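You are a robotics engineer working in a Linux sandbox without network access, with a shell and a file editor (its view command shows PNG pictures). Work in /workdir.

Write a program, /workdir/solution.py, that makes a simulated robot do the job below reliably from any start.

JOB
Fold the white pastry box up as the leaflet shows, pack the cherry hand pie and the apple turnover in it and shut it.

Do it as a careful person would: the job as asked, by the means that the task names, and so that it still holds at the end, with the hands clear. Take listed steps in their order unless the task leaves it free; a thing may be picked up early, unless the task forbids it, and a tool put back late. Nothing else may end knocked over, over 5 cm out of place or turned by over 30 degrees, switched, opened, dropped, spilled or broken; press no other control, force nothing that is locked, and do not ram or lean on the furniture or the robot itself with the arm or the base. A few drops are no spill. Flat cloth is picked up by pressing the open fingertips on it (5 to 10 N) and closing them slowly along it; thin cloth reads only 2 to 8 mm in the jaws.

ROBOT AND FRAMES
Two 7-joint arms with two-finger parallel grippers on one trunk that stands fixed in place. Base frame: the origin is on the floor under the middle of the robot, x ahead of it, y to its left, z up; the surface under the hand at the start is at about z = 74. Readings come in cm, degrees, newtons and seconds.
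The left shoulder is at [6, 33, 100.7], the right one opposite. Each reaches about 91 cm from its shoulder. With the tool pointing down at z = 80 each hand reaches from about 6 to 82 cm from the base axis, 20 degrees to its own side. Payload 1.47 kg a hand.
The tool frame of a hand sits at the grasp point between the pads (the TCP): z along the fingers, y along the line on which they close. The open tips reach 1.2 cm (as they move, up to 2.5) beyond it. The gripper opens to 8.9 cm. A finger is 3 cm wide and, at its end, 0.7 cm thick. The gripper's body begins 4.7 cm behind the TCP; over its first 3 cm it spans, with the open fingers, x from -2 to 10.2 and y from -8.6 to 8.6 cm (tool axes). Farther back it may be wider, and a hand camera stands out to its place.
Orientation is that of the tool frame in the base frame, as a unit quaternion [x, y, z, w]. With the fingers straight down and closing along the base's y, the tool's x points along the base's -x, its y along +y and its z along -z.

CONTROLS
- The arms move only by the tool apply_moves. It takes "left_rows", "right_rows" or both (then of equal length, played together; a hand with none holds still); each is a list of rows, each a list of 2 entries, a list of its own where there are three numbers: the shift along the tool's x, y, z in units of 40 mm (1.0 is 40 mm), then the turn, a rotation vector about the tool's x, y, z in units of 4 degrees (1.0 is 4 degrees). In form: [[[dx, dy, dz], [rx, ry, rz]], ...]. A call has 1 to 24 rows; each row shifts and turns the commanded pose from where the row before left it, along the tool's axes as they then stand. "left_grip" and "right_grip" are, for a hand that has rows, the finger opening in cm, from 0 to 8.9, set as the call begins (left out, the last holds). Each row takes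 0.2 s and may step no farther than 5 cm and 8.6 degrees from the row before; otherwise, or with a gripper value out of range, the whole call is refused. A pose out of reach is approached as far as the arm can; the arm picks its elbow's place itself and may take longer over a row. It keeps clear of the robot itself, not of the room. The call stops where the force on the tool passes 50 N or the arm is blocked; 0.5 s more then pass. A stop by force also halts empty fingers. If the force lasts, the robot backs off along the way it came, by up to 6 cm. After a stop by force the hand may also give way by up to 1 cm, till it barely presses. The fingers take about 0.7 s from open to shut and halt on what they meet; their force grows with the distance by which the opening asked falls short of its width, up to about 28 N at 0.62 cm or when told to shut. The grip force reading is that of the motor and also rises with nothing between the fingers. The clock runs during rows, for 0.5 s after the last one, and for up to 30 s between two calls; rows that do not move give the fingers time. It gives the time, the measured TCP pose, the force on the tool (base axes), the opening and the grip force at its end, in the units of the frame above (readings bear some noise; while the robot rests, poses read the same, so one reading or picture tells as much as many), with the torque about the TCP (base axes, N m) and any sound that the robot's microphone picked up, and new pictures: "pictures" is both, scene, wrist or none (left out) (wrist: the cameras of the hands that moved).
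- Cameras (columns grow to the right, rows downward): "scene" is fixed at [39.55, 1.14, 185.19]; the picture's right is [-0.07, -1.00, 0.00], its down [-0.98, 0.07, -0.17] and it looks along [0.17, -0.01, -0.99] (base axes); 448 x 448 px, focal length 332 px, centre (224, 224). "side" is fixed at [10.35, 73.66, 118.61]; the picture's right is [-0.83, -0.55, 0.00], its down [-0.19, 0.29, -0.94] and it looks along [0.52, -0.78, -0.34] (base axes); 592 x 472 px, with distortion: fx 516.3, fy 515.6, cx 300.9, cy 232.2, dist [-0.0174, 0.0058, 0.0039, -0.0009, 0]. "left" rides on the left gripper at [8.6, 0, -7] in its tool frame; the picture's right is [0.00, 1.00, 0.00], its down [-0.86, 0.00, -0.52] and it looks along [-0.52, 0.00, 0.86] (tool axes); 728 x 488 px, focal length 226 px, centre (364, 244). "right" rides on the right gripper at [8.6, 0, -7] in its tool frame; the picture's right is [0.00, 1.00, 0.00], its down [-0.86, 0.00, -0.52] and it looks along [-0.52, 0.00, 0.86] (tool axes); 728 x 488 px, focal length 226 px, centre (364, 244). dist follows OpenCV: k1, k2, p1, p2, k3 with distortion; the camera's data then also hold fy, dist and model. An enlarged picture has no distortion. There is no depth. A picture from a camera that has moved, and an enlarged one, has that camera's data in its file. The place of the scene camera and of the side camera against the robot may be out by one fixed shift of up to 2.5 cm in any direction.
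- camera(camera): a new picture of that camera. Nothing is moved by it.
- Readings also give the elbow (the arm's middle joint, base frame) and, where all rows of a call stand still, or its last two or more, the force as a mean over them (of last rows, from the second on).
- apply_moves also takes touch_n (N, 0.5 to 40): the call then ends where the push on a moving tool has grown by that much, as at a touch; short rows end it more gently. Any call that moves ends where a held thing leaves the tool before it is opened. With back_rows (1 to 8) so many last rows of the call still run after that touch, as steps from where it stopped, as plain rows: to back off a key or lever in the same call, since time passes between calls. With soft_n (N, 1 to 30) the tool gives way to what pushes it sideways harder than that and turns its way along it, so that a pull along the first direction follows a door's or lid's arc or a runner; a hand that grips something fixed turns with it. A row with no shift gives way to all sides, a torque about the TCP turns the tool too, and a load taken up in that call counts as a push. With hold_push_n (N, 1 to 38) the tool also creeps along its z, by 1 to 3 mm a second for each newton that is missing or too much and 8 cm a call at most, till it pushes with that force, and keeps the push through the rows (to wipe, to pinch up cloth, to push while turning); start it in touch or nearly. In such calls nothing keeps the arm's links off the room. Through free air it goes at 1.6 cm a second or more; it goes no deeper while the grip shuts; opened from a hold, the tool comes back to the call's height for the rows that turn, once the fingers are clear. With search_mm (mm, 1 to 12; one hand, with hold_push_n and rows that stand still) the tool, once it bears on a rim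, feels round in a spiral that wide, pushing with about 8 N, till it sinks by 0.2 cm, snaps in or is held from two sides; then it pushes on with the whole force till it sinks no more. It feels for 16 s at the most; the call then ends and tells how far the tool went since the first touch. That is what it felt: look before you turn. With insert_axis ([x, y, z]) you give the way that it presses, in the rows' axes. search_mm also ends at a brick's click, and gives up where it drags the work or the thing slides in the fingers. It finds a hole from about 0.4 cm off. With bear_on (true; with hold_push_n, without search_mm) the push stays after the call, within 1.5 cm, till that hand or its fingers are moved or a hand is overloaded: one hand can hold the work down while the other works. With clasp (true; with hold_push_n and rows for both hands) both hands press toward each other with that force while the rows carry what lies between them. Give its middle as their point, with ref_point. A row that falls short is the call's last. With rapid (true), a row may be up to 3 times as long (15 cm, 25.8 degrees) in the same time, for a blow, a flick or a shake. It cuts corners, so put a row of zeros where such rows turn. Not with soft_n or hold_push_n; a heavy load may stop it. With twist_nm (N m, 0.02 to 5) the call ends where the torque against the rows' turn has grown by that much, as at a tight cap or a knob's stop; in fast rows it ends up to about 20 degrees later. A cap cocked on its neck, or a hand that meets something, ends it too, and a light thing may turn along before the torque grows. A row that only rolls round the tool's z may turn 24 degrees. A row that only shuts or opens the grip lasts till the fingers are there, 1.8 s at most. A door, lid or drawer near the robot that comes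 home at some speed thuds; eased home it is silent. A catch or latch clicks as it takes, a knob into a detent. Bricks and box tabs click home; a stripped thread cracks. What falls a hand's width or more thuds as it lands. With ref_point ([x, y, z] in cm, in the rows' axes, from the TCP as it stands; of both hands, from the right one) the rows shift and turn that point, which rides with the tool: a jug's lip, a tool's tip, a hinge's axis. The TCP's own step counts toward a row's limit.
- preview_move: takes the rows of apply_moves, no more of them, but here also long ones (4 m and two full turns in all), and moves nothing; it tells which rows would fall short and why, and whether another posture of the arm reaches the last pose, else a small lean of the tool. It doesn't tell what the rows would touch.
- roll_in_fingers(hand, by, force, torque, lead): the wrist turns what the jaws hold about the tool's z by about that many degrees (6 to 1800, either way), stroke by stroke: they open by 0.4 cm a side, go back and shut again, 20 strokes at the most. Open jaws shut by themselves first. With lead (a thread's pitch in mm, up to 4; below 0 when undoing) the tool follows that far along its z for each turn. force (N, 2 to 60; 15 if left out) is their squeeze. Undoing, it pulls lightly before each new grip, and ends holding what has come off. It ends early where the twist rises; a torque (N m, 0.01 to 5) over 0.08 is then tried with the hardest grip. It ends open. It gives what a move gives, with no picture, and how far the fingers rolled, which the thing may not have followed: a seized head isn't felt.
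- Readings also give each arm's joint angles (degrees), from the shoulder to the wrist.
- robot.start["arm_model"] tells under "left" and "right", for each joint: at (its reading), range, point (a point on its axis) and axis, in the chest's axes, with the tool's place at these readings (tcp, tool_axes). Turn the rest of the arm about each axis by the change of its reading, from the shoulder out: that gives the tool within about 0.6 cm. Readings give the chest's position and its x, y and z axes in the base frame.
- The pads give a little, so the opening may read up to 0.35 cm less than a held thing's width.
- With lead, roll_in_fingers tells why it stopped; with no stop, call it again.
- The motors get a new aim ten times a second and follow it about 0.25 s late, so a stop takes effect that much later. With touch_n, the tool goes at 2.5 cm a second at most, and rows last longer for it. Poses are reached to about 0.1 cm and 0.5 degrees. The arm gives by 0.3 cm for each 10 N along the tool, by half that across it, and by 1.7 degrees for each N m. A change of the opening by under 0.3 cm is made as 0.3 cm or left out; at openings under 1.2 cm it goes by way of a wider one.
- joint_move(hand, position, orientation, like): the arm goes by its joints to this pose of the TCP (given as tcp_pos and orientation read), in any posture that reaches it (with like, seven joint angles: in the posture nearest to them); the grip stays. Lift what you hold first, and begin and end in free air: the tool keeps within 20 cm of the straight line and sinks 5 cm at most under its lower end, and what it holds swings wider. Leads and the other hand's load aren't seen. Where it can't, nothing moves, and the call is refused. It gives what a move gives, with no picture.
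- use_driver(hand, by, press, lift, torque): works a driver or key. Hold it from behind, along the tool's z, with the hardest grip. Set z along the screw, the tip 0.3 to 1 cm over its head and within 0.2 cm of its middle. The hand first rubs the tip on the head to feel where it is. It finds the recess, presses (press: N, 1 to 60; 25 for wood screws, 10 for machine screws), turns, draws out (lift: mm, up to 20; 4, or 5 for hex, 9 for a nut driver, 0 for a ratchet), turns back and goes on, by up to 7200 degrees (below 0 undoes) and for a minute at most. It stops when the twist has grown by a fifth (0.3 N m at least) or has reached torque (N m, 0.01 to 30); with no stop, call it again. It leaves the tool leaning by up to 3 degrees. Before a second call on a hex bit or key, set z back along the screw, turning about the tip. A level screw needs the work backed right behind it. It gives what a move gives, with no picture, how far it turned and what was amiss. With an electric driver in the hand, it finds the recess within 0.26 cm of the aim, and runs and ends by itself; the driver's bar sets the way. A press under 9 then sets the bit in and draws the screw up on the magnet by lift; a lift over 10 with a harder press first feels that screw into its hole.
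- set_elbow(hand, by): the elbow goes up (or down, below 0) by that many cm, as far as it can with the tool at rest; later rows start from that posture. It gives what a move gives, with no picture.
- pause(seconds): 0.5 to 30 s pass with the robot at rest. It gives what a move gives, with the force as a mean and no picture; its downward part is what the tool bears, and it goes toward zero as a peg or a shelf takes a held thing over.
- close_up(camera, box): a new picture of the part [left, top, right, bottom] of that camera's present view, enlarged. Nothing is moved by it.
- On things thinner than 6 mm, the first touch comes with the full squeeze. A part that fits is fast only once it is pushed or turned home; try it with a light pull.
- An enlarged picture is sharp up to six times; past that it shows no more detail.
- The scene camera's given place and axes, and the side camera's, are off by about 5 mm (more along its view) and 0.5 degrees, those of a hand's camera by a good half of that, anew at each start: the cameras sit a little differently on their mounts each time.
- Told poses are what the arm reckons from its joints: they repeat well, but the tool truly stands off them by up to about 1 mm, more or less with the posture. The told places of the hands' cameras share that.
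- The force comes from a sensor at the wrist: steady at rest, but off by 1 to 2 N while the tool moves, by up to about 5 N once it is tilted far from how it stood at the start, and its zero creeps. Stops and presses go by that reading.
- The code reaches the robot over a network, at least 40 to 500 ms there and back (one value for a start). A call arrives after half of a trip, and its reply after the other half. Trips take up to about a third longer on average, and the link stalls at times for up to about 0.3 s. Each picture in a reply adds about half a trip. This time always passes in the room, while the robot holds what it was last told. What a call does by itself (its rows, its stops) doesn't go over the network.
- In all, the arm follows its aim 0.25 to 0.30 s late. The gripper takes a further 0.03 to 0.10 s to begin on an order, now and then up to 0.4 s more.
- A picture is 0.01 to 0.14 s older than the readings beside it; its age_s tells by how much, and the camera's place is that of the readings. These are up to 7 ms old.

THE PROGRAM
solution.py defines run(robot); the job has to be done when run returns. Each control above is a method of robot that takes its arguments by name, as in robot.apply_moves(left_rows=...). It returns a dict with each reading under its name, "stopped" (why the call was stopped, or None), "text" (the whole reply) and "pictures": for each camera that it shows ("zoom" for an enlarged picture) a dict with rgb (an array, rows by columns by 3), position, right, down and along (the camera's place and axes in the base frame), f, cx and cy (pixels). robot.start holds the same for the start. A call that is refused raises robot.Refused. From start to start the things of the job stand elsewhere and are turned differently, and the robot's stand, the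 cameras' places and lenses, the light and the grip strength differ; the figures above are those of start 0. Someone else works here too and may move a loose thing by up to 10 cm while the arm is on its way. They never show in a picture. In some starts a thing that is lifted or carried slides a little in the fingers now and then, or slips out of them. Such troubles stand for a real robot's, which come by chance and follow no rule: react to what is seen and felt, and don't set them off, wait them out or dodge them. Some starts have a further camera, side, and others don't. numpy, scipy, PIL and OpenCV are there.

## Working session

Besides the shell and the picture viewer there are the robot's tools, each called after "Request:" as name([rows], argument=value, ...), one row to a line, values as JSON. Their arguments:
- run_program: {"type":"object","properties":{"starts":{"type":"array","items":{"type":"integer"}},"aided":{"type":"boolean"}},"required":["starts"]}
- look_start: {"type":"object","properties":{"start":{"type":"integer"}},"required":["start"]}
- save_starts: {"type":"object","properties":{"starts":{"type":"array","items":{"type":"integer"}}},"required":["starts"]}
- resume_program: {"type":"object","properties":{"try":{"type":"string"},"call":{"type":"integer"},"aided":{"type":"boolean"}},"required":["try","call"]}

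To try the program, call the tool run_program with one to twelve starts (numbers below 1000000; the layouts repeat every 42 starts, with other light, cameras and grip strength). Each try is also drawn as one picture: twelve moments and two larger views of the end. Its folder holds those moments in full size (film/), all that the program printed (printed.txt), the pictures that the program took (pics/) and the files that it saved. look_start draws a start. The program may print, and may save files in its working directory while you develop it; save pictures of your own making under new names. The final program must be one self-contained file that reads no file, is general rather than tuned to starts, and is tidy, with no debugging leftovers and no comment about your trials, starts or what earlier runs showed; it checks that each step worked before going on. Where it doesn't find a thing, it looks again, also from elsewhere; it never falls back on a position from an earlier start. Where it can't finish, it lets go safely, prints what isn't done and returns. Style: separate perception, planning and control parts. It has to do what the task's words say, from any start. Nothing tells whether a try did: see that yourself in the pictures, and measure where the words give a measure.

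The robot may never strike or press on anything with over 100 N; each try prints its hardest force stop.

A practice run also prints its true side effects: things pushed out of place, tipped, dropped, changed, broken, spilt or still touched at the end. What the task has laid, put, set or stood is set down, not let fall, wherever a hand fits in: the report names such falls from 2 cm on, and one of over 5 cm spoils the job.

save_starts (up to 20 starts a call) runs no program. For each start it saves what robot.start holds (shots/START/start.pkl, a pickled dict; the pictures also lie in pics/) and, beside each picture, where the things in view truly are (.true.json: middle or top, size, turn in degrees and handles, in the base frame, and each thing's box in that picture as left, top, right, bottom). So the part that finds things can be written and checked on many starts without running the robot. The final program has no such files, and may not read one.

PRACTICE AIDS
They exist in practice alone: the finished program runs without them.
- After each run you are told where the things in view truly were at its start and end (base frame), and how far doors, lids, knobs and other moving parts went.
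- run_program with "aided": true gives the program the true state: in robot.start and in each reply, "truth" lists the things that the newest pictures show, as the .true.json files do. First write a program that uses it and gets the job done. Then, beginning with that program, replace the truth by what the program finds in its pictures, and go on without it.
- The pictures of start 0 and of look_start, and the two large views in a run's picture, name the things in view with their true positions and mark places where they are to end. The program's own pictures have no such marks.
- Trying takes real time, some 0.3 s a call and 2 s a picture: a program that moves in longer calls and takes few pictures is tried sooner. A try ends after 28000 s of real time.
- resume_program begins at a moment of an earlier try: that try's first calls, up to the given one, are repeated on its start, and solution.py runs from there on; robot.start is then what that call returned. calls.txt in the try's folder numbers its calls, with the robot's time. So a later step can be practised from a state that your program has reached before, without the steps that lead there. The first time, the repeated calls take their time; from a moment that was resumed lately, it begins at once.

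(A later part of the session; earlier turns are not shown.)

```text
truly, at the start (base frame, cm): white pastry box middle [52.3, 6.0, 74.1], turned 35.0 degrees; cherry hand pie middle [60.8, 50.1, 75.0], turned -90.0 degrees; white pastry box inside top [52.2, 6.1, 74.2], turned 35.0 degrees; apple turnover middle [47.1, -21.4, 75.0], turned 108.0 degrees; white pastry box left side middle [42.6, -0.7, 74.1], turned to 0.0 degrees (shut 90.0, open 0.0); white pastry box left front ear middle [49.2, -10.3, 74.1], turned to -0.0 degrees (shut 90.0, open 0.0); white pastry box left back ear middle [36.0, 8.9, 74.1], turned to 0.0 degrees (shut 90.0, open 0.0); white pastry box front wall middle [58.9, -3.6, 74.1], turned to -0.0 degrees (shut 90.0, open 0.0); white pastry box wall top middle [60.6, -6.0, 74.1], turned to -0.0 degrees (shut 90.0, open 0.0); white pastry box inner wall middle [62.2, -8.4, 74.1], turned to -0.0 degrees (shut 90.0, open 0.0); white pastry box back wall middle [45.7, 15.6, 74.1], turned to -0.0 degrees (shut 90.0, open 0.0)
truly, at the end (base frame, cm): white pastry box middle [44.3, -6.0, 74.1], turned -1.0 degrees; cherry hand pie middle [47.7, -6.5, 75.2], turned -91.0 degrees; white pastry box inside top [44.3, -5.9, 74.2], turned -1.0 degrees; apple turnover middle [40.6, -7.1, 75.2], turned 89.0 degrees; white pastry box wall top middle [44.1, -14.8, 79.5], turned to 86.3 degrees (shut 90.0, open 0.0); white pastry box back wall middle [44.5, 3.1, 76.8], turned to 87.9 degrees (shut 90.0, open 0.0); white pastry box front wall middle [44.1, -15.0, 76.8], turned to 89.5 degrees (shut 90.0, open 0.0); white pastry box left back ear middle [38.3, 2.9, 76.8], turned to 89.7 degrees (shut 90.0, open 0.0); white pastry box inner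 wall middle [44.1, -14.5, 76.9], turned to 93.0 degrees (shut 90.0, open 0.0); white pastry box lid flap middle [44.1, -14.1, 76.8], turned to 86.5 degrees (shut 90.0, open 0.0); white pastry box left front ear middle [37.9, -14.6, 76.8], turned to 89.6 degrees (shut 90.0, open 0.0); white pastry box right back ear middle [50.7, 2.6, 76.8], turned to 89.7 degrees (shut 90.0, open 0.0); white pastry box right front ear middle [50.3, -14.9, 76.8], turned to 89.6 degrees (shut 90.0, open 0.0); white pastry box lid middle [44.3, -5.5, 79.3], turned to 93.5 degrees (shut 90.0, open 0.0); white pastry box left lid wing middle [35.7, -5.6, 77.1], turned to 94.2 degrees (shut 90.0, open 0.0); white pastry box left side middle [35.2, -5.8, 76.8], turned to 89.4 degrees (shut 90.0, open 0.0)
truly, parts that move: white pastry box left side turns from 90 (shut) to 0 (open) degrees: 0 at the start, 0 to 163.9 on the way, 89.4 at the end; white pastry box left front ear turns from 90 (shut) to 0 (open) degrees: -0 at the start, -76.6 to 147.5 on the way, 89.6 at the end; white pastry box left back ear turns from 90 (shut) to 0 (open) degrees: 0 at the start, -80.3 to 166.6 on the way, 89.7 at the end; white pastry box front wall turns from 90 (shut) to 0 (open) degrees: -0 at the start, -0 to 90.5 on the way, 89.5 at the end; white pastry box wall top turns from 90 (shut) to 0 (open) degrees: -0 at the start, -1.1 to 89.4 on the way, 86.3 at the end; white pastry box inner wall turns from 90 (shut) to 0 (open) degrees: -0 at the start, -1.4 to 137.5 on the way, 93 at the end; white pastry box back wall turns from 90 (shut) to 0 (open) degrees: -0 at the start, -0 to 90.5 on the way, 87.9 at the end; white pastry box right lid wing turns from 90 (shut) to 0 (open) degrees: 0 at the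 start, 0 to 172 on the way, 95.3 at the end
The apple turnover was not carried all the way, as it slipped out of the fingers.
The box is folded, packed and shut.

start 434: the program ran to its end; ended at 997 s after 432 calls; force stops 0; side effects: none; picture: runs/088_start434/film.png
truly, at the start (base frame, cm): white pastry box middle [62.9, -2.7, 74.1], turned 28.0 degrees; cherry hand pie middle [69.6, 45.3, 75.0], turned 161.0 degrees; white pastry box inside top [62.9, -2.6, 74.2], turned 28.0 degrees; apple turnover middle [77.6, -30.9, 75.0], turned -57.0 degrees; white pastry box lid middle [52.0, 17.5, 74.1], turned to 0.0 degrees (shut 90.0, open 0.0); white pastry box left lid wing middle [42.2, 12.6, 74.1], turned to 0.0 degrees (shut 90.0, open 0.0); white pastry box lid flap middle [46.8, 27.1, 74.1], turned to 0.0 degrees (shut 90.0, open 0.0); white pastry box back wall middle [57.4, 7.6, 74.1], turned to -0.0 degrees (shut 90.0, open 0.0); white pastry box right lid wing middle [61.4, 23.0, 74.1], turned to 0.0 degrees (shut 90.0, open 0.0); white pastry box left back ear middle [47.1, 1.9, 74.1], turned to 0.0 degrees (shut 90.0, open 0.0); white pastry box right back ear middle [67.8, 13.1, 74.1], turned to 0.0 degrees (shut 90.0, open 0.0); white pastry box left side middle [52.6, -8.3, 74.1], turned to 0.0 degrees (shut 90.0, open 0.0); white pastry box right side middle [73.3, 2.9, 74.1], turned to 0.0 degrees (shut 90.0, open 0.0)
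truly, at the end (base frame, cm): white pastry box middle [48.3, -1.7, 74.1], turned 0.0 degrees; cherry hand pie middle [51.7, -2.3, 75.2], turned 90.0 degrees; white pastry box inside top [48.3, -1.6, 74.2], turned 0.0 degrees; apple turnover middle [44.7, -2.5, 75.2], turned -91.0 degrees; white pastry box wall top middle [48.3, -10.5, 79.5], turned to 85.4 degrees (shut 90.0, open 0.0); white pastry box back wall middle [48.4, 7.3, 76.8], turned to 87.9 degrees (shut 90.0, open 0.0); white pastry box front wall middle [48.3, -10.7, 76.8], turned to 89.5 degrees (shut 90.0, open 0.0); white pastry box left back ear middle [42.1, 7.0, 76.8], turned to 89.5 degrees (shut 90.0, open 0.0); white pastry box inner wall middle [48.3, -10.2, 76.9], turned to 93.8 degrees (shut 90.0, open 0.0); white pastry box lid flap middle [48.3, -9.9, 76.9], turned to 86.7 degrees (shut 90.0, open 0.0); white pastry box left front ear middle [42.1, -10.4, 76.8], turned to 89.6 degrees (shut 90.0, open 0.0); white pastry box right back ear middle [54.6, 7.0, 76.8], turned to 89.6 degrees (shut 90.0, open 0.0); white pastry box right front ear middle [54.5, -10.5, 76.8], turned to 89.6 degrees (shut 90.0, open 0.0); white pastry box lid middle [48.3, -1.2, 79.3], turned to 93.2 degrees (shut 90.0, open 0.0); white pastry box left lid wing middle [39.7, -1.5, 77.2], turned to 94.4 degrees (shut 90.0, open 0.0); white pastry box left side middle [39.2, -1.7, 76.8], turned to 89.4 degrees (shut 90.0, open 0.0)
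truly, parts that move: white pastry box lid turns from 90 (shut) to 0 (open) degrees: 0 at the start, -2 to 93.2 on the way, 93.2 at the end; white pastry box left lid wing turns from 90 (shut) to 0 (open) degrees: 0 at the start, 0 to 170.7 on the way, 94.4 at the end; white pastry box lid flap turns from 90 (shut) to 0 (open) degrees: 0 at the start, 0 to 110.3 on the way, 86.7 at the end; white pastry box back wall turns from 90 (shut) to 0 (open) degrees: -0 at the start, -0 to 90.5 on the way, 87.9 at the end; white pastry box right lid wing turns from 90 (shut) to 0 (open) degrees: 0 at the start, 0 to 172 on the way, 95.5 at the end; white pastry box left back ear turns from 90 (shut) to 0 (open) degrees: 0 at the start, -80.2 to 165.9 on the way, 89.5 at the end; white pastry box right back ear turns from 90 (shut) to 0 (open) degrees: 0 at the start, -76 to 165.1 on the way, 89.6 at the end; white pastry box left side turns from 90 (shut) to 0 (open) degrees: 0 at the start, 0 to 163.8 on the way, 89.4 at the end
The box is folded, packed and shut.

start 435: the program ran to its end; ended at 1006 s after 443 calls; force stops 0; side effects: none; picture: runs/088_start435/film.png
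truly, at the start (base frame, cm): white pastry box middle [59.4, -9.1, 74.1], turned 4.0 degrees; cherry hand pie middle [77.7, 22.1, 75.0], turned -133.0 degrees; white pastry box inside top [59.4, -8.9, 74.2], turned 4.0 degrees; apple turnover middle [79.8, -39.3, 75.0], turned 163.0 degrees; white pastry box left front ear middle [48.5, -21.5, 74.1], turned to -0.0 degrees (shut 90.0, open 0.0); white pastry box inner wall middle [60.6, -26.5, 74.1], turned to -0.0 degrees (shut 90.0, open 0.0); white pastry box wall top middle [60.4, -23.6, 74.1], turned to -0.0 degrees (shut 90.0, open 0.0); white pastry box left side middle [47.6, -9.9, 74.1], turned to 0.0 degrees (shut 90.0, open 0.0); white pastry box front wall middle [60.2, -20.7, 74.1], turned to -0.0 degrees (shut 90.0, open 0.0); white pastry box left back ear middle [46.9, 1.7, 74.1], turned to 0.0 degrees (shut 90.0, open 0.0); white pastry box right front ear middle [72.0, -19.9, 74.1], turned to -0.0 degrees (shut 90.0, open 0.0)
truly, at the end (base frame, cm): white pastry box middle [48.3, -1.7, 74.1], turned 1.0 degrees; cherry hand pie middle [51.9, -2.3, 75.2], turned -89.0 degrees; white pastry box inside top [48.3, -1.6, 74.2], turned 1.0 degrees; apple turnover middle [44.7, -2.1, 75.2], turned 91.0 degrees; white pastry box wall top middle [48.4, -10.5, 79.5], turned to 86.2 degrees (shut 90.0, open 0.0); white pastry box back wall middle [48.2, 7.4, 76.8], turned to 87.9 degrees (shut 90.0, open 0.0); white pastry box front wall middle [48.4, -10.7, 76.8], turned to 89.5 degrees (shut 90.0, open 0.0); white pastry box inner wall middle [48.4, -10.2, 76.9], turned to 93.0 degrees (shut 90.0, open 0.0); white pastry box lid flap middle [48.4, -9.8, 76.7], turned to 86.2 degrees (shut 90.0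, open 0.0); white pastry box left back ear middle [42.0, 7.0, 76.7], turned to 89.6 degrees (shut 90.0, open 0.0); white pastry box left front ear middle [42.2, -10.5, 76.7], turned to 89.6 degrees (shut 90.0, open 0.0); white pastry box right back ear middle [54.4, 7.1, 76.8], turned to 89.5 degrees (shut 90.0, open 0.0); white pastry box right front ear middle [54.5, -10.4, 76.8], turned to 89.6 degrees (shut 90.0, open 0.0); white pastry box lid middle [48.3, -1.2, 79.3], turned to 93.7 degrees (shut 90.0, open 0.0); white pastry box left lid wing middle [39.7, -1.6, 77.1], turned to 94.1 degrees (shut 90.0, open 0.0); white pastry box left side middle [39.2, -1.8, 76.8], turned to 90.8 degrees (shut 90.0, open 0.0)
truly, parts that move: white pastry box left front ear turns from 90 (shut) to 0 (open) degrees: -0 at the start, -77.4 to 148 on the way, 89.6 at the end; white pastry box inner wall turns from 90 (shut) to 0 (open) degrees: -0 at the start, -0 to 140.1 on the way, 93 at the end; white pastry box wall top turns from 90 (shut) to 0 (open) degrees: -0 at the start, -0.1 to 90.8 on the way, 86.2 at the end; white pastry box left side turns from 90 (shut) to 0 (open) degrees: 0 at the start, 0 to 164.2 on the way, 90.8 at the end; white pastry box front wall turns from 90 (shut) to 0 (open) degrees: -0 at the start, -0 to 90.5 on the way, 89.5 at the end; white pastry box left back ear turns from 90 (shut) to 0 (open) degrees: 0 at the start, -81.4 to 167 on the way, 89.6 at the end; white pastry box right front ear turns from 90 (shut) to 0 (open) degrees: -0 at the start, -73.8 to 147.2 on the way, 89.6 at the end; white pastry box lid flap turns from 90 (shut) to 0 (open) degrees: 0 at the start, 0 to 109.8 on the way, 86.2 at the end
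The box is folded, packed and shut.

start 436: the program ran to its end; ended at 922 s after 444 calls; force stops 0; side effects: none; picture: runs/088_start436/film.png
truly, at the start (base frame, cm): white pastry box middle [60.6, -1.8, 74.1], turned -150.0 degrees; cherry hand pie middle [66.2, 22.9, 75.0], turned -46.0 degrees; white pastry box inside top [60.7, -1.9, 74.2], turned -150.0 degrees; apple turnover middle [68.9, -48.8, 75.0], turned 7.0 degrees; white pastry box right lid wing middle [63.0, -27.5, 74.1], turned to 0.0 degrees (shut 90.0, open 0.0); white pastry box right back ear middle [56.3, -17.8, 74.1], turned to 0.0 degrees (shut 90.0, open 0.0); white pastry box lid middle [72.2, -21.6, 74.1], turned to 0.0 degrees (shut 90.0, open 0.0); white pastry box lid flap middle [77.7, -31.0, 74.1], turned to 0.0 degrees (shut 90.0, open 0.0); white pastry box back wall middle [66.5, -11.9, 74.1], turned to -0.0 degrees (shut 90.0, open 0.0); white pastry box right side middle [50.4, -7.8, 74.1], turned to 0.0 degrees (shut 90.0, open 0.0); white pastry box left lid wing middle [81.8, -16.4, 74.1], turned to 0.0 degrees (shut 90.0, open 0.0); white pastry box left back ear middle [76.6, -5.8, 74.1], turned to 0.0 degrees (shut 90.0, open 0.0)
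truly, at the end (base frame, cm): white pastry box middle [52.1, -1.8, 74.1], turned 176.0 degrees; cherry hand pie middle [48.6, -0.6, 75.2], turned -94.0 degrees; white pastry box inside top [52.0, -1.9, 74.2], turned 176.0 degrees; apple turnover middle [55.6, -1.6, 75.2], turned 86.0 degrees; white pastry box wall top middle [52.7, 7.0, 79.5], turned to 86.6 degrees (shut 90.0, open 0.0); white pastry box back wall middle [51.4, -10.8, 76.8], turned to 87.8 degrees (shut 90.0, open 0.0); white pastry box front wall middle [52.7, 7.2, 76.8], turned to 89.5 degrees (shut 90.0, open 0.0); white pastry box inner wall middle [52.7, 6.7, 76.9], turned to 92.6 degrees (shut 90.0, open 0.0); white pastry box right back ear middle [45.2, -10.0, 76.8], turned to 89.6 degrees (shut 90.0, open 0.0); white pastry box lid flap middle [52.7, 6.3, 76.9], turned to 86.7 degrees (shut 90.0, open 0.0); white pastry box right front ear middle [46.5, 7.4, 76.8], turned to 89.6 degrees (shut 90.0, open 0.0); white pastry box left back ear middle [57.6, -11.0, 76.8], turned to 89.6 degrees (shut 90.0, open 0.0); white pastry box left front ear middle [58.9, 6.5, 76.8], turned to 89.6 degrees (shut 90.0, open 0.0); white pastry box lid middle [52.0, -2.3, 79.3], turned to 93.2 degrees (shut 90.0, open 0.0); white pastry box right lid wing middle [43.5, -1.3, 77.2], turned to 94.8 degrees (shut 90.0, open 0.0); white pastry box right side middle [43.0, -1.1, 76.8], turned to 89.4 degrees (shut 90.0, open 0.0)
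truly, parts that move: white pastry box right lid wing turns from 90 (shut) to 0 (open) degrees: 0 at the start, 0 to 172 on the way, 94.8 at the end; white pastry box right back ear turns from 90 (shut) to 0 (open) degrees: 0 at the start, -81 to 163.6 on the way, 89.6 at the end; white pastry box lid turns from 90 (shut) to 0 (open) degrees: 0 at the start, -2.1 to 93.2 on the way, 93.2 at the end; white pastry box lid flap turns from 90 (shut) to 0 (open) degrees: 0 at the start, 0 to 109.3 on the way, 86.7 at the end; white pastry box back wall turns from 90 (shut) to 0 (open) degrees: -0 at the start, -0 to 90.5 on the way, 87.8 at the end; white pastry box right side turns from 90 (shut) to 0 (open) degrees: 0 at the start, 0 to 164.1 on the way, 89.4 at the end; white pastry box left lid wing turns from 90 (shut) to 0 (open) degrees: 0 at the start, 0 to 171.2 on the way, 94.1 at the end; white pastry box left back ear turns from 90 (shut) to 0 (open) degrees: 0 at the start, -73.6 to 167.4 on the way, 89.6 at the end
The box is folded, packed and shut.

start 437: the program ran to its end; ended at 921 s after 435 calls; force stops 0; side effects: none; picture: runs/088_start437/film.png
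truly, at the start (base frame, cm): white pastry box middle [56.4, -11.5, 74.1], turned 31.0 degrees; cherry hand pie middle [55.0, 38.7, 75.0], turned 112.0 degrees; white pastry box inside top [56.3, -11.4, 74.2], turned 31.0 degrees; apple turnover middle [64.4, -45.0, 75.0], turned -100.0 degrees; white pastry box left front ear middle [52.4, -27.6, 74.1], turned to -0.0 degrees (shut 90.0, open 0.0); white pastry box lid flap middle [38.8, 17.4, 74.1], turned to 0.0 degrees (shut 90.0, open 0.0); white pastry box lid middle [44.4, 8.1, 74.1], turned to 0.0 degrees (shut 90.0, open 0.0); white pastry box right lid wing middle [53.5, 14.1, 74.1], turned to 0.0 degrees (shut 90.0, open 0.0); white pastry box inner wall middle [65.5, -26.5, 74.1], turned to -0.0 degrees (shut 90.0, open 0.0); white pastry box left side middle [46.3, -17.7, 74.1], turned to 0.0 degrees (shut 90.0, open 0.0); white pastry box wall top middle [64.0, -24.0, 74.1], turned to -0.0 degrees (shut 90.0, open 0.0); white pastry box front wall middle [62.4, -21.5, 74.1], turned to -0.0 degrees (shut 90.0, open 0.0); white pastry box left lid wing middle [34.9, 2.7, 74.1], turned to 0.0 degrees (shut 90.0, open 0.0); white pastry box back wall middle [50.3, -1.6, 74.1], turned to -0.0 degrees (shut 90.0, open 0.0); white pastry box right back ear middle [60.4, 4.5, 74.1], turned to 0.0 degrees (shut 90.0, open 0.0); white pastry box left back ear middle [40.3, -7.8, 74.1], turned to 0.0 degrees (shut 90.0, open 0.0)
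truly, at the end (base frame, cm): white pastry box middle [48.4, -2.4, 74.1], turned 0.0 degrees; cherry hand pie middle [51.9, -3.6, 75.2], turned 89.0 degrees; white pastry box inside top [48.4, -2.3, 74.2], turned 0.0 degrees; apple turnover middle [44.8, -3.1, 75.2], turned -90.0 degrees; white pastry box wall top middle [48.3, -11.2, 79.5], turned to 85.4 degrees (shut 90.0, open 0.0); white pastry box back wall middle [48.5, 6.6, 76.8], turned to 87.9 degrees (shut 90.0, open 0.0); white pastry box front wall middle [48.3, -11.4, 76.8], turned to 89.5 degrees (shut 90.0, open 0.0); white pastry box inner wall middle [48.3, -10.9, 76.9], turned to 93.8 degrees (shut 90.0, open 0.0); white pastry box left back ear middle [42.2, 6.4, 76.8], turned to 89.6 degrees (shut 90.0, open 0.0); white pastry box lid flap middle [48.3, -10.5, 76.8], turned to 86.6 degrees (shut 90.0, open 0.0); white pastry box left front ear middle [42.1, -11.1, 76.8], turned to 89.6 degrees (shut 90.0, open 0.0); white pastry box right back ear middle [54.7, 6.3, 76.8], turned to 89.6 degrees (shut 90.0, open 0.0); white pastry box right front ear middle [54.5, -11.2, 76.8], turned to 89.6 degrees (shut 90.0, open 0.0); white pastry box lid middle [48.4, -1.9, 79.3], turned to 93.3 degrees (shut 90.0, open 0.0); white pastry box left lid wing middle [39.8, -2.1, 77.2], turned to 94.4 degrees (shut 90.0, open 0.0); white pastry box left side middle [39.3, -2.4, 76.8], turned to 89.4 degrees (shut 90.0, open 0.0)
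truly, parts that move: white pastry box left front ear turns from 90 (shut) to 0 (open) degrees: -0 at the start, -77.3 to 146.4 on the way, 89.6 at the end; white pastry box lid flap turns from 90 (shut) to 0 (open) degrees: 0 at the start, 0 to 110.6 on the way, 86.6 at the end; white pastry box lid turns from 90 (shut) to 0 (open) degrees: 0 at the start, -5.1 to 93.3 on the way, 93.3 at the end; white pastry box right lid wing turns from 90 (shut) to 0 (open) degrees: 0 at the start, 0 to 171.4 on the way, 94.3 at the end; white pastry box inner wall turns from 90 (shut) to 0 (open) degrees: -0 at the start, -0.2 to 128.6 on the way, 93.8 at the end; white pastry box left side turns from 90 (shut) to 0 (open) degrees: 0 at the start, 0 to 164.1 on the way, 89.4 at the end; white pastry box wall top turns from 90 (shut) to 0 (open) degrees: -0 at the start, -0.1 to 88.3 on the way, 85.4 at the end; white pastry box front wall turns from 90 (shut) to 0 (open) degrees: -0 at the start, -0 to 90.5 on the way, 89.5 at the end
The box is folded, packed and shut.

start 438: the program ran to its end; ended at 1033 s after 416 calls; force stops 0; side effects: none; picture: runs/088_start438/film.png
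truly, at the start (base frame, cm): white pastry box middle [40.2, 2.7, 74.1], turned 165.0 degrees; cherry hand pie middle [67.1, 34.8, 75.0], turned -65.0 degrees; white pastry box inside top [40.2, 2.6, 74.2], turned 165.0 degrees; apple turnover middle [60.0, -39.1, 75.0], turned -112.0 degrees; white pastry box front wall middle [43.3, 13.9, 74.1], turned to -0.0 degrees (shut 90.0, open 0.0); white pastry box wall top middle [44.0, 16.8, 74.1], turned to -0.0 degrees (shut 90.0, open 0.0); white pastry box inner wall middle [44.8, 19.6, 74.1], turned to -0.0 degrees (shut 90.0, open 0.0); white pastry box left front ear middle [54.6, 10.9, 74.1], turned to -0.0 degrees (shut 90.0, open 0.0); white pastry box right front ear middle [31.9, 17.0, 74.1], turned to -0.0 degrees (shut 90.0, open 0.0); white pastry box left back ear middle [48.6, -11.6, 74.1], turned to 0.0 degrees (shut 90.0, open 0.0); white pastry box left side middle [51.6, -0.4, 74.1], turned to -0.0 degrees (shut 90.0, open 0.0); white pastry box right side middle [28.8, 5.7, 74.1], turned to -0.0 degrees (shut 90.0, open 0.0); white pastry box left lid wing middle [44.7, -22.7, 74.1], turned to 0.0 degrees (shut 90.0, open 0.0); white pastry box back wall middle [37.2, -8.6, 74.1], turned to -0.0 degrees (shut 90.0, open 0.0); white pastry box lid middle [34.3, -19.5, 74.1], turned to -0.0 degrees (shut 90.0, open 0.0); white pastry box lid flap middle [31.4, -30.0, 74.1], turned to 0.0 degrees (shut 90.0, open 0.0)
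truly, at the end (base frame, cm): white pastry box middle [39.3, 9.8, 74.1], turned -179.0 degrees; cherry hand pie middle [35.6, 10.4, 75.2], turned -88.0 degrees; white pastry box inside top [39.3, 9.7, 74.2], turned -179.0 degrees; apple turnover middle [42.8, 10.3, 75.2], turned -89.0 degrees; white pastry box wall top middle [39.1, 18.6, 79.5], turned to 85.3 degrees (shut 90.0, open 0.0); white pastry box back wall middle [39.5, 0.7, 76.8], turned to 87.9 degrees (shut 90.0, open 0.0); white pastry box front wall middle [39.1, 18.8, 76.8], turned to 89.5 degrees (shut 90.0, open 0.0); white pastry box inner wall middle [39.2, 18.3, 76.9], turned to 93.9 degrees (shut 90.0, open 0.0); white pastry box right back ear middle [33.3, 1.0, 76.7], turned to 89.9 degrees (shut 90.0, open 0.0); white pastry box lid flap middle [39.2, 17.9, 76.8], turned to 86.5 degrees (shut 90.0, open 0.0); white pastry box right front ear middle [33.0, 18.4, 76.7], turned to 89.6 degrees (shut 90.0, open 0.0); white pastry box left back ear middle [45.7, 1.2, 76.8], turned to 89.5 degrees (shut 90.0, open 0.0); white pastry box left front ear middle [45.3, 18.7, 76.8], turned to 89.6 degrees (shut 90.0, open 0.0); white pastry box lid middle [39.3, 9.3, 79.3], turned to 93.4 degrees (shut 90.0, open 0.0); white pastry box right lid wing middle [30.7, 9.4, 77.1], turned to 95.0 degrees (shut 90.0, open 0.0); white pastry box right side middle [30.3, 9.6, 76.8], turned to 91.2 degrees (shut 90.0, open 0.0)
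truly, parts that move: white pastry box front wall turns from 90 (shut) to 0 (open) degrees: -0 at the start, -0 to 90.6 on the way, 89.5 at the end; white pastry box wall top turns from 90 (shut) to 0 (open) degrees: -0 at the start, -0.9 to 88.4 on the way, 85.3 at the end; white pastry box inner wall turns from 90 (shut) to 0 (open) degrees: -0 at the start, -1.4 to 140.6 on the way, 93.9 at the end; white pastry box left front ear turns from 90 (shut) to 0 (open) degrees: -0 at the start, -73.4 to 147.8 on the way, 89.6 at the end; white pastry box right front ear turns from 90 (shut) to 0 (open) degrees: -0 at the start, -79.7 to 148.5 on the way, 89.6 at the end; white pastry box left back ear turns from 90 (shut) to 0 (open) degrees: 0 at the start, -76 to 165.1 on the way, 89.5 at the end; white pastry box left side turns from 90 (shut) to 0 (open) degrees: -0 at the start, -0 to 162.6 on the way, 89.9 at the end; white pastry box right side turns from 90 (shut) to 0 (open) degrees: -0 at the start, -0 to 164.9 on the way, 91.2 at the end
The box is folded, packed and shut.

start 439: the program ran to its end; ended at 1016 s after 426 calls; force stops 0; side effects: none; picture: runs/088_start439/film.png
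truly, at the start (base frame, cm): white pastry box middle [52.8, 3.1, 74.1], turned -157.0 degrees; cherry hand pie middle [60.8, 38.9, 75.0], turned -101.0 degrees; white pastry box inside top [52.8, 3.0, 74.2], turned -157.0 degrees; apple turnover middle [78.0, -39.6, 75.0], turned -16.0 degrees; white pastry box inner wall middle [46.0, 19.3, 74.1], turned to 0.0 degrees (shut 90.0, open 0.0); white pastry box wall top middle [47.1, 16.6, 74.1], turned to 0.0 degrees (shut 90.0, open 0.0); white pastry box front wall middle [48.3, 13.9, 74.1], turned to 0.0 degrees (shut 90.0, open 0.0); white pastry box right back ear middle [46.4, -12.1, 74.1], turned to 0.0 degrees (shut 90.0, open 0.0); white pastry box right front ear middle [37.4, 9.3, 74.1], turned to -0.0 degrees (shut 90.0, open 0.0); white pastry box right lid wing middle [51.8, -22.6, 74.1], turned to 0.0 degrees (shut 90.0, open 0.0); white pastry box right side middle [41.9, -1.4, 74.1], turned to 0.0 degrees (shut 90.0, open 0.0); white pastry box left front ear middle [59.1, 18.4, 74.1], turned to -0.0 degrees (shut 90.0, open 0.0); white pastry box back wall middle [57.3, -7.6, 74.1], turned to -0.0 degrees (shut 90.0, open 0.0); white pastry box lid middle [61.7, -18.0, 74.1], turned to 0.0 degrees (shut 90.0, open 0.0); white pastry box left side middle [63.7, 7.7, 74.1], turned to -0.0 degrees (shut 90.0, open 0.0); white pastry box lid flap middle [65.9, -28.1, 74.1], turned to 0.0 degrees (shut 90.0, open 0.0)
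truly, at the end (base frame, cm): white pastry box middle [44.1, 6.5, 74.1], turned -178.0 degrees; cherry hand pie middle [40.6, 6.7, 75.2], turned -88.0 degrees; white pastry box inside top [44.1, 6.3, 74.2], turned -178.0 degrees; apple turnover middle [47.8, 7.2, 75.2], turned -88.0 degrees; white pastry box wall top middle [43.8, 15.2, 79.5], turned to 84.3 degrees (shut 90.0, open 0.0); white pastry box back wall middle [44.3, -2.6, 76.8], turned to 87.9 degrees (shut 90.0, open 0.0); white pastry box front wall middle [43.8, 15.4, 76.8], turned to 89.5 degrees (shut 90.0, open 0.0); white pastry box inner wall middle [43.9, 14.9, 76.9], turned to 94.9 degrees (shut 90.0, open 0.0); white pastry box right back ear middle [38.2, -2.4, 76.7], turned to 89.6 degrees (shut 90.0, open 0.0); white pastry box lid flap middle [43.9, 14.6, 76.8], turned to 86.4 degrees (shut 90.0, open 0.0); white pastry box right front ear middle [37.7, 15.0, 76.7], turned to 89.6 degrees (shut 90.0, open 0.0); white pastry box left back ear middle [50.6, -2.1, 76.8], turned to 89.5 degrees (shut 90.0, open 0.0); white pastry box left front ear middle [50.0, 15.4, 76.8], turned to 89.6 degrees (shut 90.0, open 0.0); white pastry box lid middle [44.1, 5.9, 79.3], turned to 93.5 degrees (shut 90.0, open 0.0); white pastry box right lid wing middle [35.5, 6.0, 77.1], turned to 94.6 degrees (shut 90.0, open 0.0); white pastry box right side middle [35.0, 6.2, 76.8], turned to 91.2 degrees (shut 90.0, open 0.0)
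truly, parts that move: white pastry box inner wall turns from 90 (shut) to 0 (open) degrees: 0 at the start, -0.3 to 138.4 on the way, 94.9 at the end; white pastry box wall top turns from 90 (shut) to 0 (open) degrees: 0 at the start, -0.1 to 88.6 on the way, 84.3 at the end; white pastry box front wall turns from 90 (shut) to 0 (open) degrees: 0 at the start, 0 to 90.6 on the way, 89.5 at the end; white pastry box right back ear turns from 90 (shut) to 0 (open) degrees: 0 at the start, -82 to 162.9 on the way, 89.6 at the end; white pastry box right front ear turns from 90 (shut) to 0 (open) degrees: -0 at the start, -78.1 to 144.5 on the way, 89.6 at the end; white pastry box right lid wing turns from 90 (shut) to 0 (open) degrees: 0 at the start, 0 to 170.9 on the way, 94.6 at the end; white pastry box right side turns from 90 (shut) to 0 (open) degrees: 0 at the start, 0 to 164.4 on the way, 91.2 at the end; white pastry box left front ear turns from 90 (shut) to 0 (open) degrees: -0 at the start, -73.1 to 145.3 on the way, 89.6 at the end
The box is folded, packed and shut.

start 440: the program ran to its end; ended at 937 s after 416 calls; force stops 0; side effects: none; picture: runs/088_start440/film.png
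truly, at the start (base frame, cm): white pastry box middle [61.8, 1.5, 74.1], turned -7.0 degrees; cherry hand pie middle [75.2, 40.8, 75.0], turned 126.0 degrees; white pastry box inside top [61.8, 1.6, 74.2], turned -7.0 degrees; apple turnover middle [69.5, -33.2, 75.0], turned 148.0 degrees; white pastry box left lid wing middle [53.7, 26.0, 74.1], turned to 0.0 degrees (shut 90.0, open 0.0); white pastry box lid middle [64.5, 24.3, 74.1], turned to 0.0 degrees (shut 90.0, open 0.0); white pastry box left back ear middle [51.5, 14.4, 74.1], turned to 0.0 degrees (shut 90.0, open 0.0); white pastry box back wall middle [63.2, 13.1, 74.1], turned to -0.0 degrees (shut 90.0, open 0.0); white pastry box lid flap middle [65.8, 35.1, 74.1], turned to 0.0 degrees (shut 90.0, open 0.0); white pastry box right lid wing middle [75.4, 23.4, 74.1], turned to 0.0 degrees (shut 90.0, open 0.0); white pastry box left side middle [50.1, 2.9, 74.1], turned to 0.0 degrees (shut 90.0, open 0.0); white pastry box right back ear middle [74.9, 11.7, 74.1], turned to 0.0 degrees (shut 90.0, open 0.0); white pastry box right side middle [73.6, 0.1, 74.1], turned to 0.0 degrees (shut 90.0, open 0.0); white pastry box left front ear middle [48.8, -8.7, 74.1], turned to -0.0 degrees (shut 90.0, open 0.0); white pastry box front wall middle [60.5, -10.1, 74.1], turned to -0.0 degrees (shut 90.0, open 0.0); white pastry box wall top middle [60.1, -13.0, 74.1], turned to -0.0 degrees (shut 90.0, open 0.0)
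truly, at the end (base frame, cm): white pastry box middle [48.4, -1.8, 74.1], turned 0.0 degrees; cherry hand pie middle [51.9, -2.3, 75.2], turned 90.0 degrees; white pastry box inside top [48.4, -1.7, 74.2], turned 0.0 degrees; apple turnover middle [44.8, -2.5, 75.2], turned 92.0 degrees; white pastry box wall top middle [48.5, -10.5, 79.5], turned to 83.8 degrees (shut 90.0, open 0.0); white pastry box back wall middle [48.4, 7.3, 76.8], turned to 87.8 degrees (shut 90.0, open 0.0); white pastry box front wall middle [48.5, -10.8, 76.8], turned to 89.5 degrees (shut 90.0, open 0.0); white pastry box inner wall middle [48.5, -10.2, 76.9], turned to 95.4 degrees (shut 90.0, open 0.0); white pastry box left back ear middle [42.1, 6.9, 76.8], turned to 89.5 degrees (shut 90.0, open 0.0); white pastry box lid flap middle [48.5, -9.9, 76.9], turned to 86.8 degrees (shut 90.0, open 0.0); white pastry box left front ear middle [42.3, -10.6, 76.8], turned to 89.6 degrees (shut 90.0, open 0.0); white pastry box right back ear middle [54.6, 7.0, 76.8], turned to 89.6 degrees (shut 90.0, open 0.0); white pastry box right front ear middle [54.7, -10.5, 76.8], turned to 89.6 degrees (shut 90.0, open 0.0); white pastry box lid middle [48.4, -1.2, 79.4], turned to 93.1 degrees (shut 90.0, open 0.0); white pastry box left lid wing middle [39.8, -1.6, 77.2], turned to 94.4 degrees (shut 90.0, open 0.0); white pastry box left side middle [39.3, -1.8, 76.8], turned to 89.4 degrees (shut 90.0, open 0.0)
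truly, parts that move: white pastry box left lid wing turns from 90 (shut) to 0 (open) degrees: 0 at the start, 0 to 171.1 on the way, 94.4 at the end; white pastry box lid turns from 90 (shut) to 0 (open) degrees: 0 at the start, -4.9 to 93.1 on the way, 93.1 at the end; white pastry box left back ear turns from 90 (shut) to 0 (open) degrees: 0 at the start, -80 to 167.2 on the way, 89.5 at the end; white pastry box back wall turns from 90 (shut) to 0 (open) degrees: -0 at the start, -0 to 90.5 on the way, 87.8 at the end; white pastry box lid flap turns from 90 (shut) to 0 (open) degrees: 0 at the start, 0 to 110.4 on the way, 86.8 at the end; white pastry box right lid wing turns from 90 (shut) to 0 (open) degrees: 0 at the start, 0 to 171 on the way, 95 at the end; white pastry box left side turns from 90 (shut) to 0 (open) degrees: 0 at the start, 0 to 163.8 on the way, 89.4 at the end; white pastry box right back ear turns from 90 (shut) to 0 (open) degrees: 0 at the start, -76.7 to 165.1 on the way, 89.6 at the end
The box is folded, packed and shut.

start 461: the program ran to its end; ended at 1034 s after 454 calls; force stops 0; side effects: none; picture: runs/088_start461/film.png
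truly, at the start (base frame, cm): white pastry box middle [64.3, -0.5, 74.1], turned 18.0 degrees; cherry hand pie middle [80.1, 39.2, 75.0], turned -49.0 degrees; white pastry box inside top [64.3, -0.4, 74.2], turned 18.0 degrees; apple turnover middle [71.5, -39.8, 75.0], turned 13.0 degrees; white pastry box left front ear middle [56.7, -15.2, 74.1], turned to -0.0 degrees (shut 90.0, open 0.0); white pastry box inner wall middle [69.7, -17.2, 74.1], turned to -0.0 degrees (shut 90.0, open 0.0); white pastry box wall top middle [68.8, -14.4, 74.1], turned to -0.0 degrees (shut 90.0, open 0.0); white pastry box left lid wing middle [46.8, 18.4, 74.1], turned to 0.0 degrees (shut 90.0, open 0.0); white pastry box front wall middle [67.9, -11.6, 74.1], turned to -0.0 degrees (shut 90.0, open 0.0); white pastry box left back ear middle [49.6, 6.9, 74.1], turned to 0.0 degrees (shut 90.0, open 0.0); white pastry box left side middle [53.1, -4.1, 74.1], turned to 0.0 degrees (shut 90.0, open 0.0); white pastry box lid middle [57.3, 21.4, 74.1], turned to 0.0 degrees (shut 90.0, open 0.0); white pastry box back wall middle [60.8, 10.6, 74.1], turned to -0.0 degrees (shut 90.0, open 0.0); white pastry box lid flap middle [54.0, 31.7, 74.1], turned to 0.0 degrees (shut 90.0, open 0.0); white pastry box right front ear middle [79.1, -8.0, 74.1], turned to -0.0 degrees (shut 90.0, open 0.0); white pastry box right lid wing middle [67.6, 25.1, 74.1], turned to 0.0 degrees (shut 90.0, open 0.0)
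truly, at the end (base frame, cm): white pastry box middle [52.2, 2.2, 74.1], turned 4.0 degrees; cherry hand pie middle [55.8, 1.5, 75.2], turned -86.0 degrees; white pastry box inside top [52.2, 2.3, 74.2], turned 4.0 degrees; apple turnover middle [48.8, 1.2, 75.2], turned -84.0 degrees; white pastry box wall top middle [52.9, -6.6, 79.5], turned to 85.5 degrees (shut 90.0, open 0.0); white pastry box back wall middle [51.5, 11.2, 76.8], turned to 87.9 degrees (shut 90.0, open 0.0); white pastry box front wall middle [52.9, -6.8, 76.8], turned to 89.5 degrees (shut 90.0, open 0.0); white pastry box inner wall middle [52.9, -6.3, 76.9], turned to 93.7 degrees (shut 90.0, open 0.0); white pastry box lid flap middle [52.8, -5.9, 77.0], turned to 87.0 degrees (shut 90.0, open 0.0); white pastry box left back ear middle [45.4, 10.4, 76.7], turned to 90.1 degrees (shut 90.0, open 0.0); white pastry box left front ear middle [46.8, -7.0, 76.7], turned to 89.6 degrees (shut 90.0, open 0.0); white pastry box right back ear middle [57.8, 11.4, 76.8], turned to 89.6 degrees (shut 90.0, open 0.0); white pastry box right front ear middle [59.1, -6.1, 76.8], turned to 89.6 degrees (shut 90.0, open 0.0); white pastry box lid middle [52.2, 2.7, 79.4], turned to 92.9 degrees (shut 90.0, open 0.0); white pastry box left lid wing middle [43.6, 1.7, 77.2], turned to 94.3 degrees (shut 90.0, open 0.0); white pastry box left side middle [43.2, 1.5, 76.8], turned to 91.2 degrees (shut 90.0, open 0.0)
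truly, parts that move: white pastry box left front ear turns from 90 (shut) to 0 (open) degrees: -0 at the start, -77.7 to 145.9 on the way, 89.6 at the end; white pastry box inner wall turns from 90 (shut) to 0 (open) degrees: -0 at the start, -0 to 133.7 on the way, 93.7 at the end; white pastry box wall top turns from 90 (shut) to 0 (open) degrees: -0 at the start, -0.1 to 88.4 on the way, 85.5 at the end; white pastry box left lid wing turns from 90 (shut) to 0 (open) degrees: 0 at the start, 0 to 170.3 on the way, 94.3 at the end; white pastry box front wall turns from 90 (shut) to 0 (open) degrees: -0 at the start, -0 to 90.5 on the way, 89.5 at the end; white pastry box left back ear turns from 90 (shut) to 0 (open) degrees: 0 at the start, -81.7 to 163.9 on the way, 90.1 at the end; white pastry box left side turns from 90 (shut) to 0 (open) degrees: 0 at the start, 0 to 164.3 on the way, 91.2 at the end; white pastry box lid turns from 90 (shut) to 0 (open) degrees: 0 at the start, -2.1 to 92.9 on the way, 92.9 at the end
The box is folded, packed and shut.
```

View /workdir/runs/088_start433/film.png

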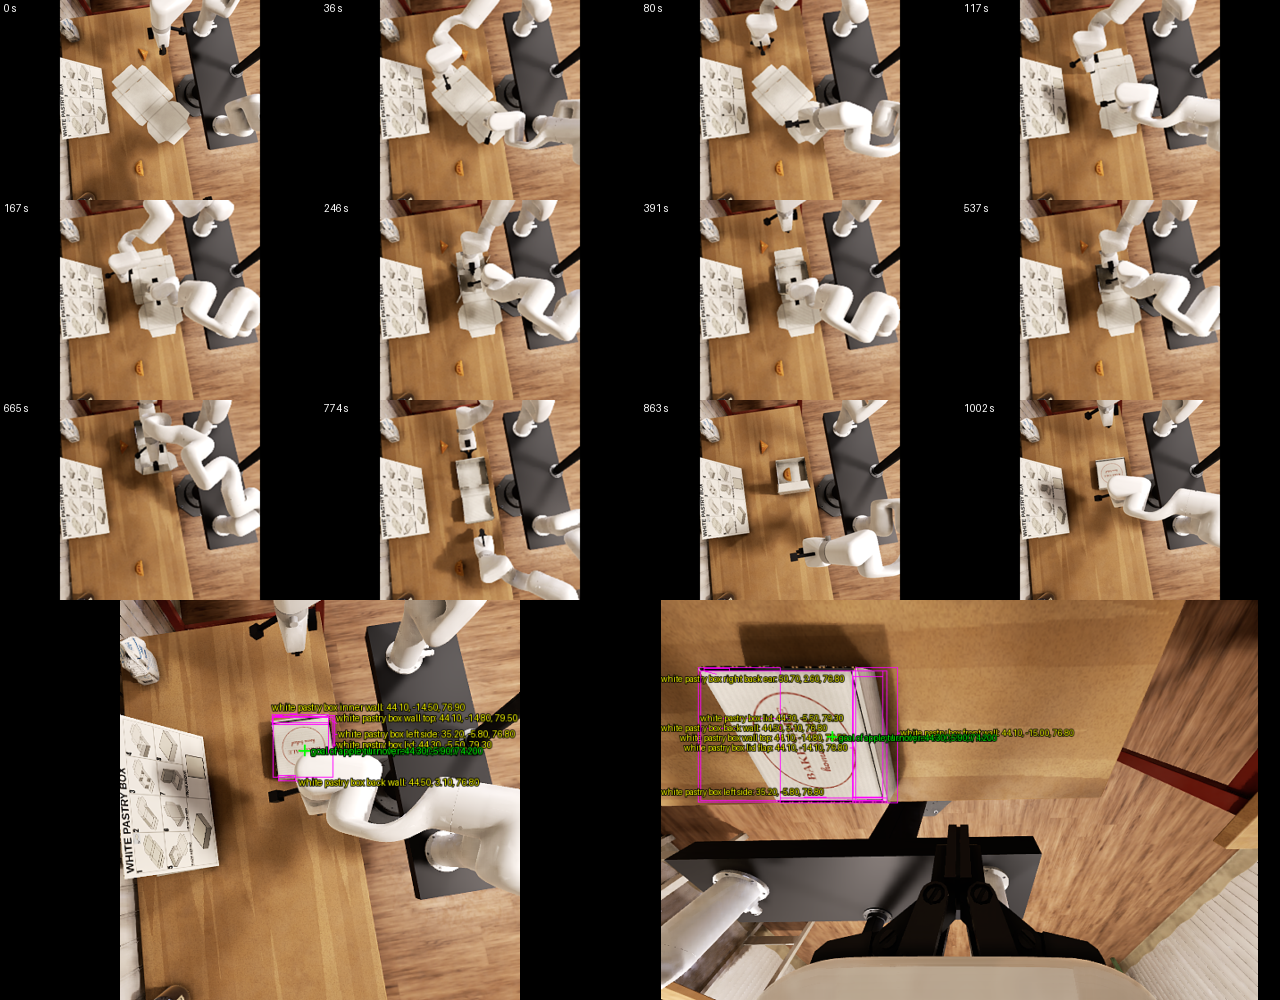

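View /workdir/runs/088_start463/film.png

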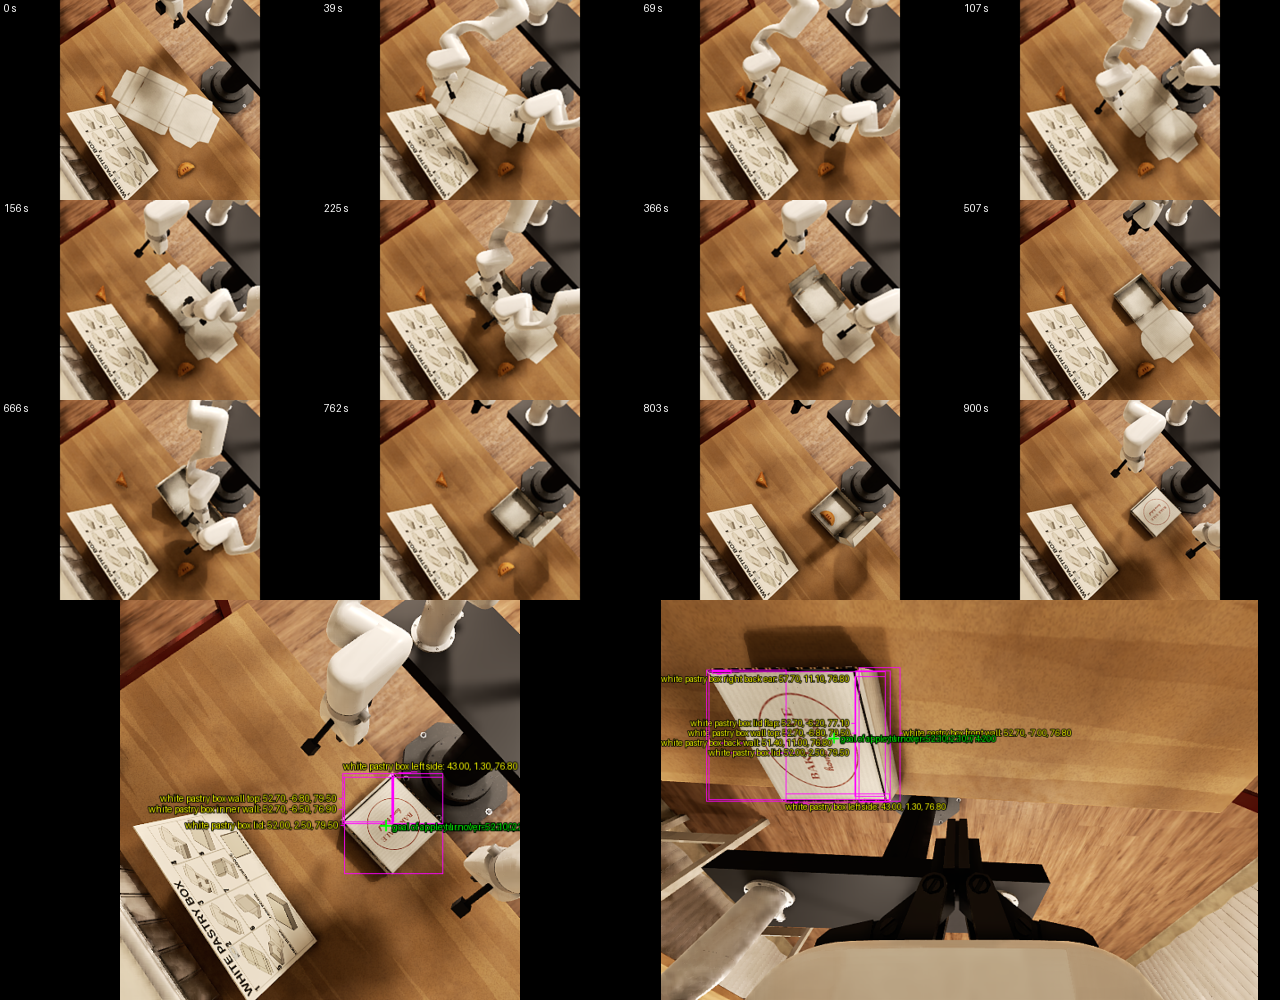

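```bash
cd /workdir; ls runs/088_start433 runs/088_start433/film; for d in runs/088_*; do echo $d $(cat $d/printed.txt | tr '\n' '|'); done; grep -n -i -E "thud|left the tool|stopped" runs/088_*/calls.txt | head -30; head -5 runs/088_start433/calls.txt; cmp solution.py dev/solution_088.py && echo same
```

```text
runs/088_start433:
calls.txt
film
film.png
pics
printed.txt
solution.py

runs/088_start433/film:
00_0s.png
01_36s.png
02_80s.png
03_117s.png
04_167s.png
05_246s.png
06_391s.png
07_537s.png
08_665s.png
09_774s.png
10_863s.png
11_1002s.png
runs/088_start432 The box is folded, packed and shut.|
runs/088_start433 The apple turnover was not carried all the way, as it slipped out of the fingers.|The box is folded, packed and shut.|
runs/088_start434 The box is folded, packed and shut.|
runs/088_start435 The box is folded, packed and shut.|
runs/088_start436 The box is folded, packed and shut.|
runs/088_start437 The box is folded, packed and shut.|
runs/088_start438 The box is folded, packed and shut.|
runs/088_start439 The box is folded, packed and shut.|
runs/088_start440 The box is folded, packed and shut.|
runs/088_start461 The box is folded, packed and shut.|
runs/088_start463 The box is folded, packed and shut.|
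runs/088_start465 The box is folded, packed and shut.|
1 5.5 s apply_moves
2 7.8 s apply_moves
3 7.9 s camera
4 8.2 s camera
5 8.5 s camera
same
```

```bash
cd /workdir; python3 - <<'E'
from PIL import Image, ImageDraw
import glob
ds=sorted(glob.glob('runs/088_*'))
W=Image.new('RGB',(4*400,3*268))
for i,d in enumerate(ds):
    f=sorted(glob.glob(d+'/pics/*.png'), key=lambda p:int(p.split('/')[-1].split('_')[0]))[-1]
    im=Image.open(f).convert('RGB').resize((400,268)); ImageDraw.Draw(im).text((4,4),d[-3:]+' '+f.split('/')[-1],fill='yellow')
    W.paste(im,((i%4)*400,(i//4)*268))
W.save('/tmp/ends088.png')
E
ls runs/088_start433/pics/*.png | sed 's/.*\///' | sort -n | tail -42 | tr '\n' ' '; cat dev/pm.py; sed -n '/^def carry_legs/,/^def /p;/^def way_into/,/^def /p' src/d_plan.py
```

```text
317_right.png 324_left.png 335_left.png 344_left.png 354_left.png 374_left.png 375_right.png 377_left.png 378_right.png 379_scene.png 381_left.png 382_right.png 391_left.png 392_right.png 407_left.png 408_right.png 411_left.png 412_right.png 413_scene.png 416_left.png 433_left.png 435_left.png 436_right.png 439_left.png 440_right.png 441_scene.png 444_right.png 465_right.png 467_left.png 468_right.png 470_left.png 471_right.png 472_scene.png 475_right.png 492_right.png 494_left.png 495_right.png 497_left.png 498_right.png 519_left.png 520_right.png 521_right.png #!/usr/bin/env python3
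"""dev/pm.py RUN FIRSTCALL LASTCALL OUT [cols] [camera]: mosaic of the program's pictures with their call numbers"""
import sys,glob,os,cv2,numpy as np
def picmap(run):
    calls=[l.split() for l in open(f'/workdir/runs/{run}/calls.txt')]
    cams=[(int(c[0]),float(c[1])) for c in calls if len(c)>3 and c[3]=='camera']
    pics=sorted(p for p in glob.glob(f'/workdir/runs/{run}/pics/*.png') if not os.path.basename(p).startswith('000'))
    assert len(cams)==len(pics),(len(cams),len(pics))
    return [(c,t,p) for (c,t),p in zip(cams,pics)]
if __name__=='__main__':
    run,a,b,out=sys.argv[1],int(sys.argv[2]),int(sys.argv[3]),sys.argv[4]
    cols=int(sys.argv[5]) if len(sys.argv)>5 else 4
    cam=sys.argv[6] if len(sys.argv)>6 else ''
    W=1600//cols; H=W*488//728
    tiles=[]
    for c,t,p in picmap(run):
        if a<=c<=b and cam in os.path.basename(p):
            im=cv2.imread(p); s=min(W/im.shape[1],H/im.shape[0]); im=cv2.resize(im,None,fx=s,fy=s,interpolation=cv2.INTER_AREA)
            tile=np.zeros((H,W,3),np.uint8); tile[:im.shape[0],:im.shape[1]]=im[:H,:W]
            cv2.putText(tile,f'{c} {t:.0f}s {os.path.basename(p)[:-4]}',(3,14),0,0.5,(0,255,255),1); tiles.append(tile)
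    while len(tiles)%cols: tiles.append(np.zeros((H,W,3),np.uint8))
    cv2.imwrite(out,np.vstack([np.hstack(tiles[i:i+cols]) for i in range(0,len(tiles),cols)]))
def way_into(box, start, slot):
    """Points on the table from a pastry to its slot, round the upright lid: those passed low, and those passed high.

    From the back of the table the way first leads straight in, to a lane beside the box.
    """
    u, v, _ = box.local(start)
    if max(abs(u), abs(v)) < BERTH and v < HALF_V:
        return [start], [slot]
    if v < -BERTH:
        return [start, box.at(min(u, LANE), v), box.at(box.local(slot)[0], -BERTH)], [slot]
    if v > 8.0:
        corner = [box.at(LANE, v)] if u > LANE or v > 21.0 else []
        return [start, *corner, box.at(LANE, 8.0)], [box.at(14.8, 1.8), box.at(8.8, SLOT_V), slot]
    share = BERTH / max(abs(u), abs(v))
    return [start, box.at(share * u, min(share * v, 1.8))], [slot]


def carry_legs(arm, low, high, direction, obstacles):
def carry_legs(arm, low, high, direction, obstacles):
    """The paths of a held pastry: off the table, just over it, and then at the height of the walls.

    The hand turns its camera to a direction at the first place that has room for it.
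    """
    def turning_at(index):
        spin = arm.glide((places[index], axes), (places[index], final))
        return [*((place, axes) for place in places[:index + 1]), *spin, *((place, final) for place in places[index:])]

    (position, axes), final = arm.pose, aim(-UP, direction)
    low, high = ([level(point) + position[2] * UP for point in points] for points in (low, high))
    places = [low[0], *(a + share * (b - a) for a, b in zip(low, low[1:])
                        for share in sweep(0.0, 1.0, 4.0 / (np.linalg.norm(b - a) + 0.01))[1:])]
    places = np.array(places) + (1.2 if len(low) > 1 else 7.0) * UP
    way = min(map(turning_at, range(len(places))),
              key=lambda poses: round(sum(crowding(pose, arm.gap, obstacles) ** 2 for pose in poses), 1))
    legs = [[(position + 1.2 * UP, axes)], way]
    return legs + [[(point + 7.0 * UP, final) for point in (low[-1], *high)]] if high else legs
```

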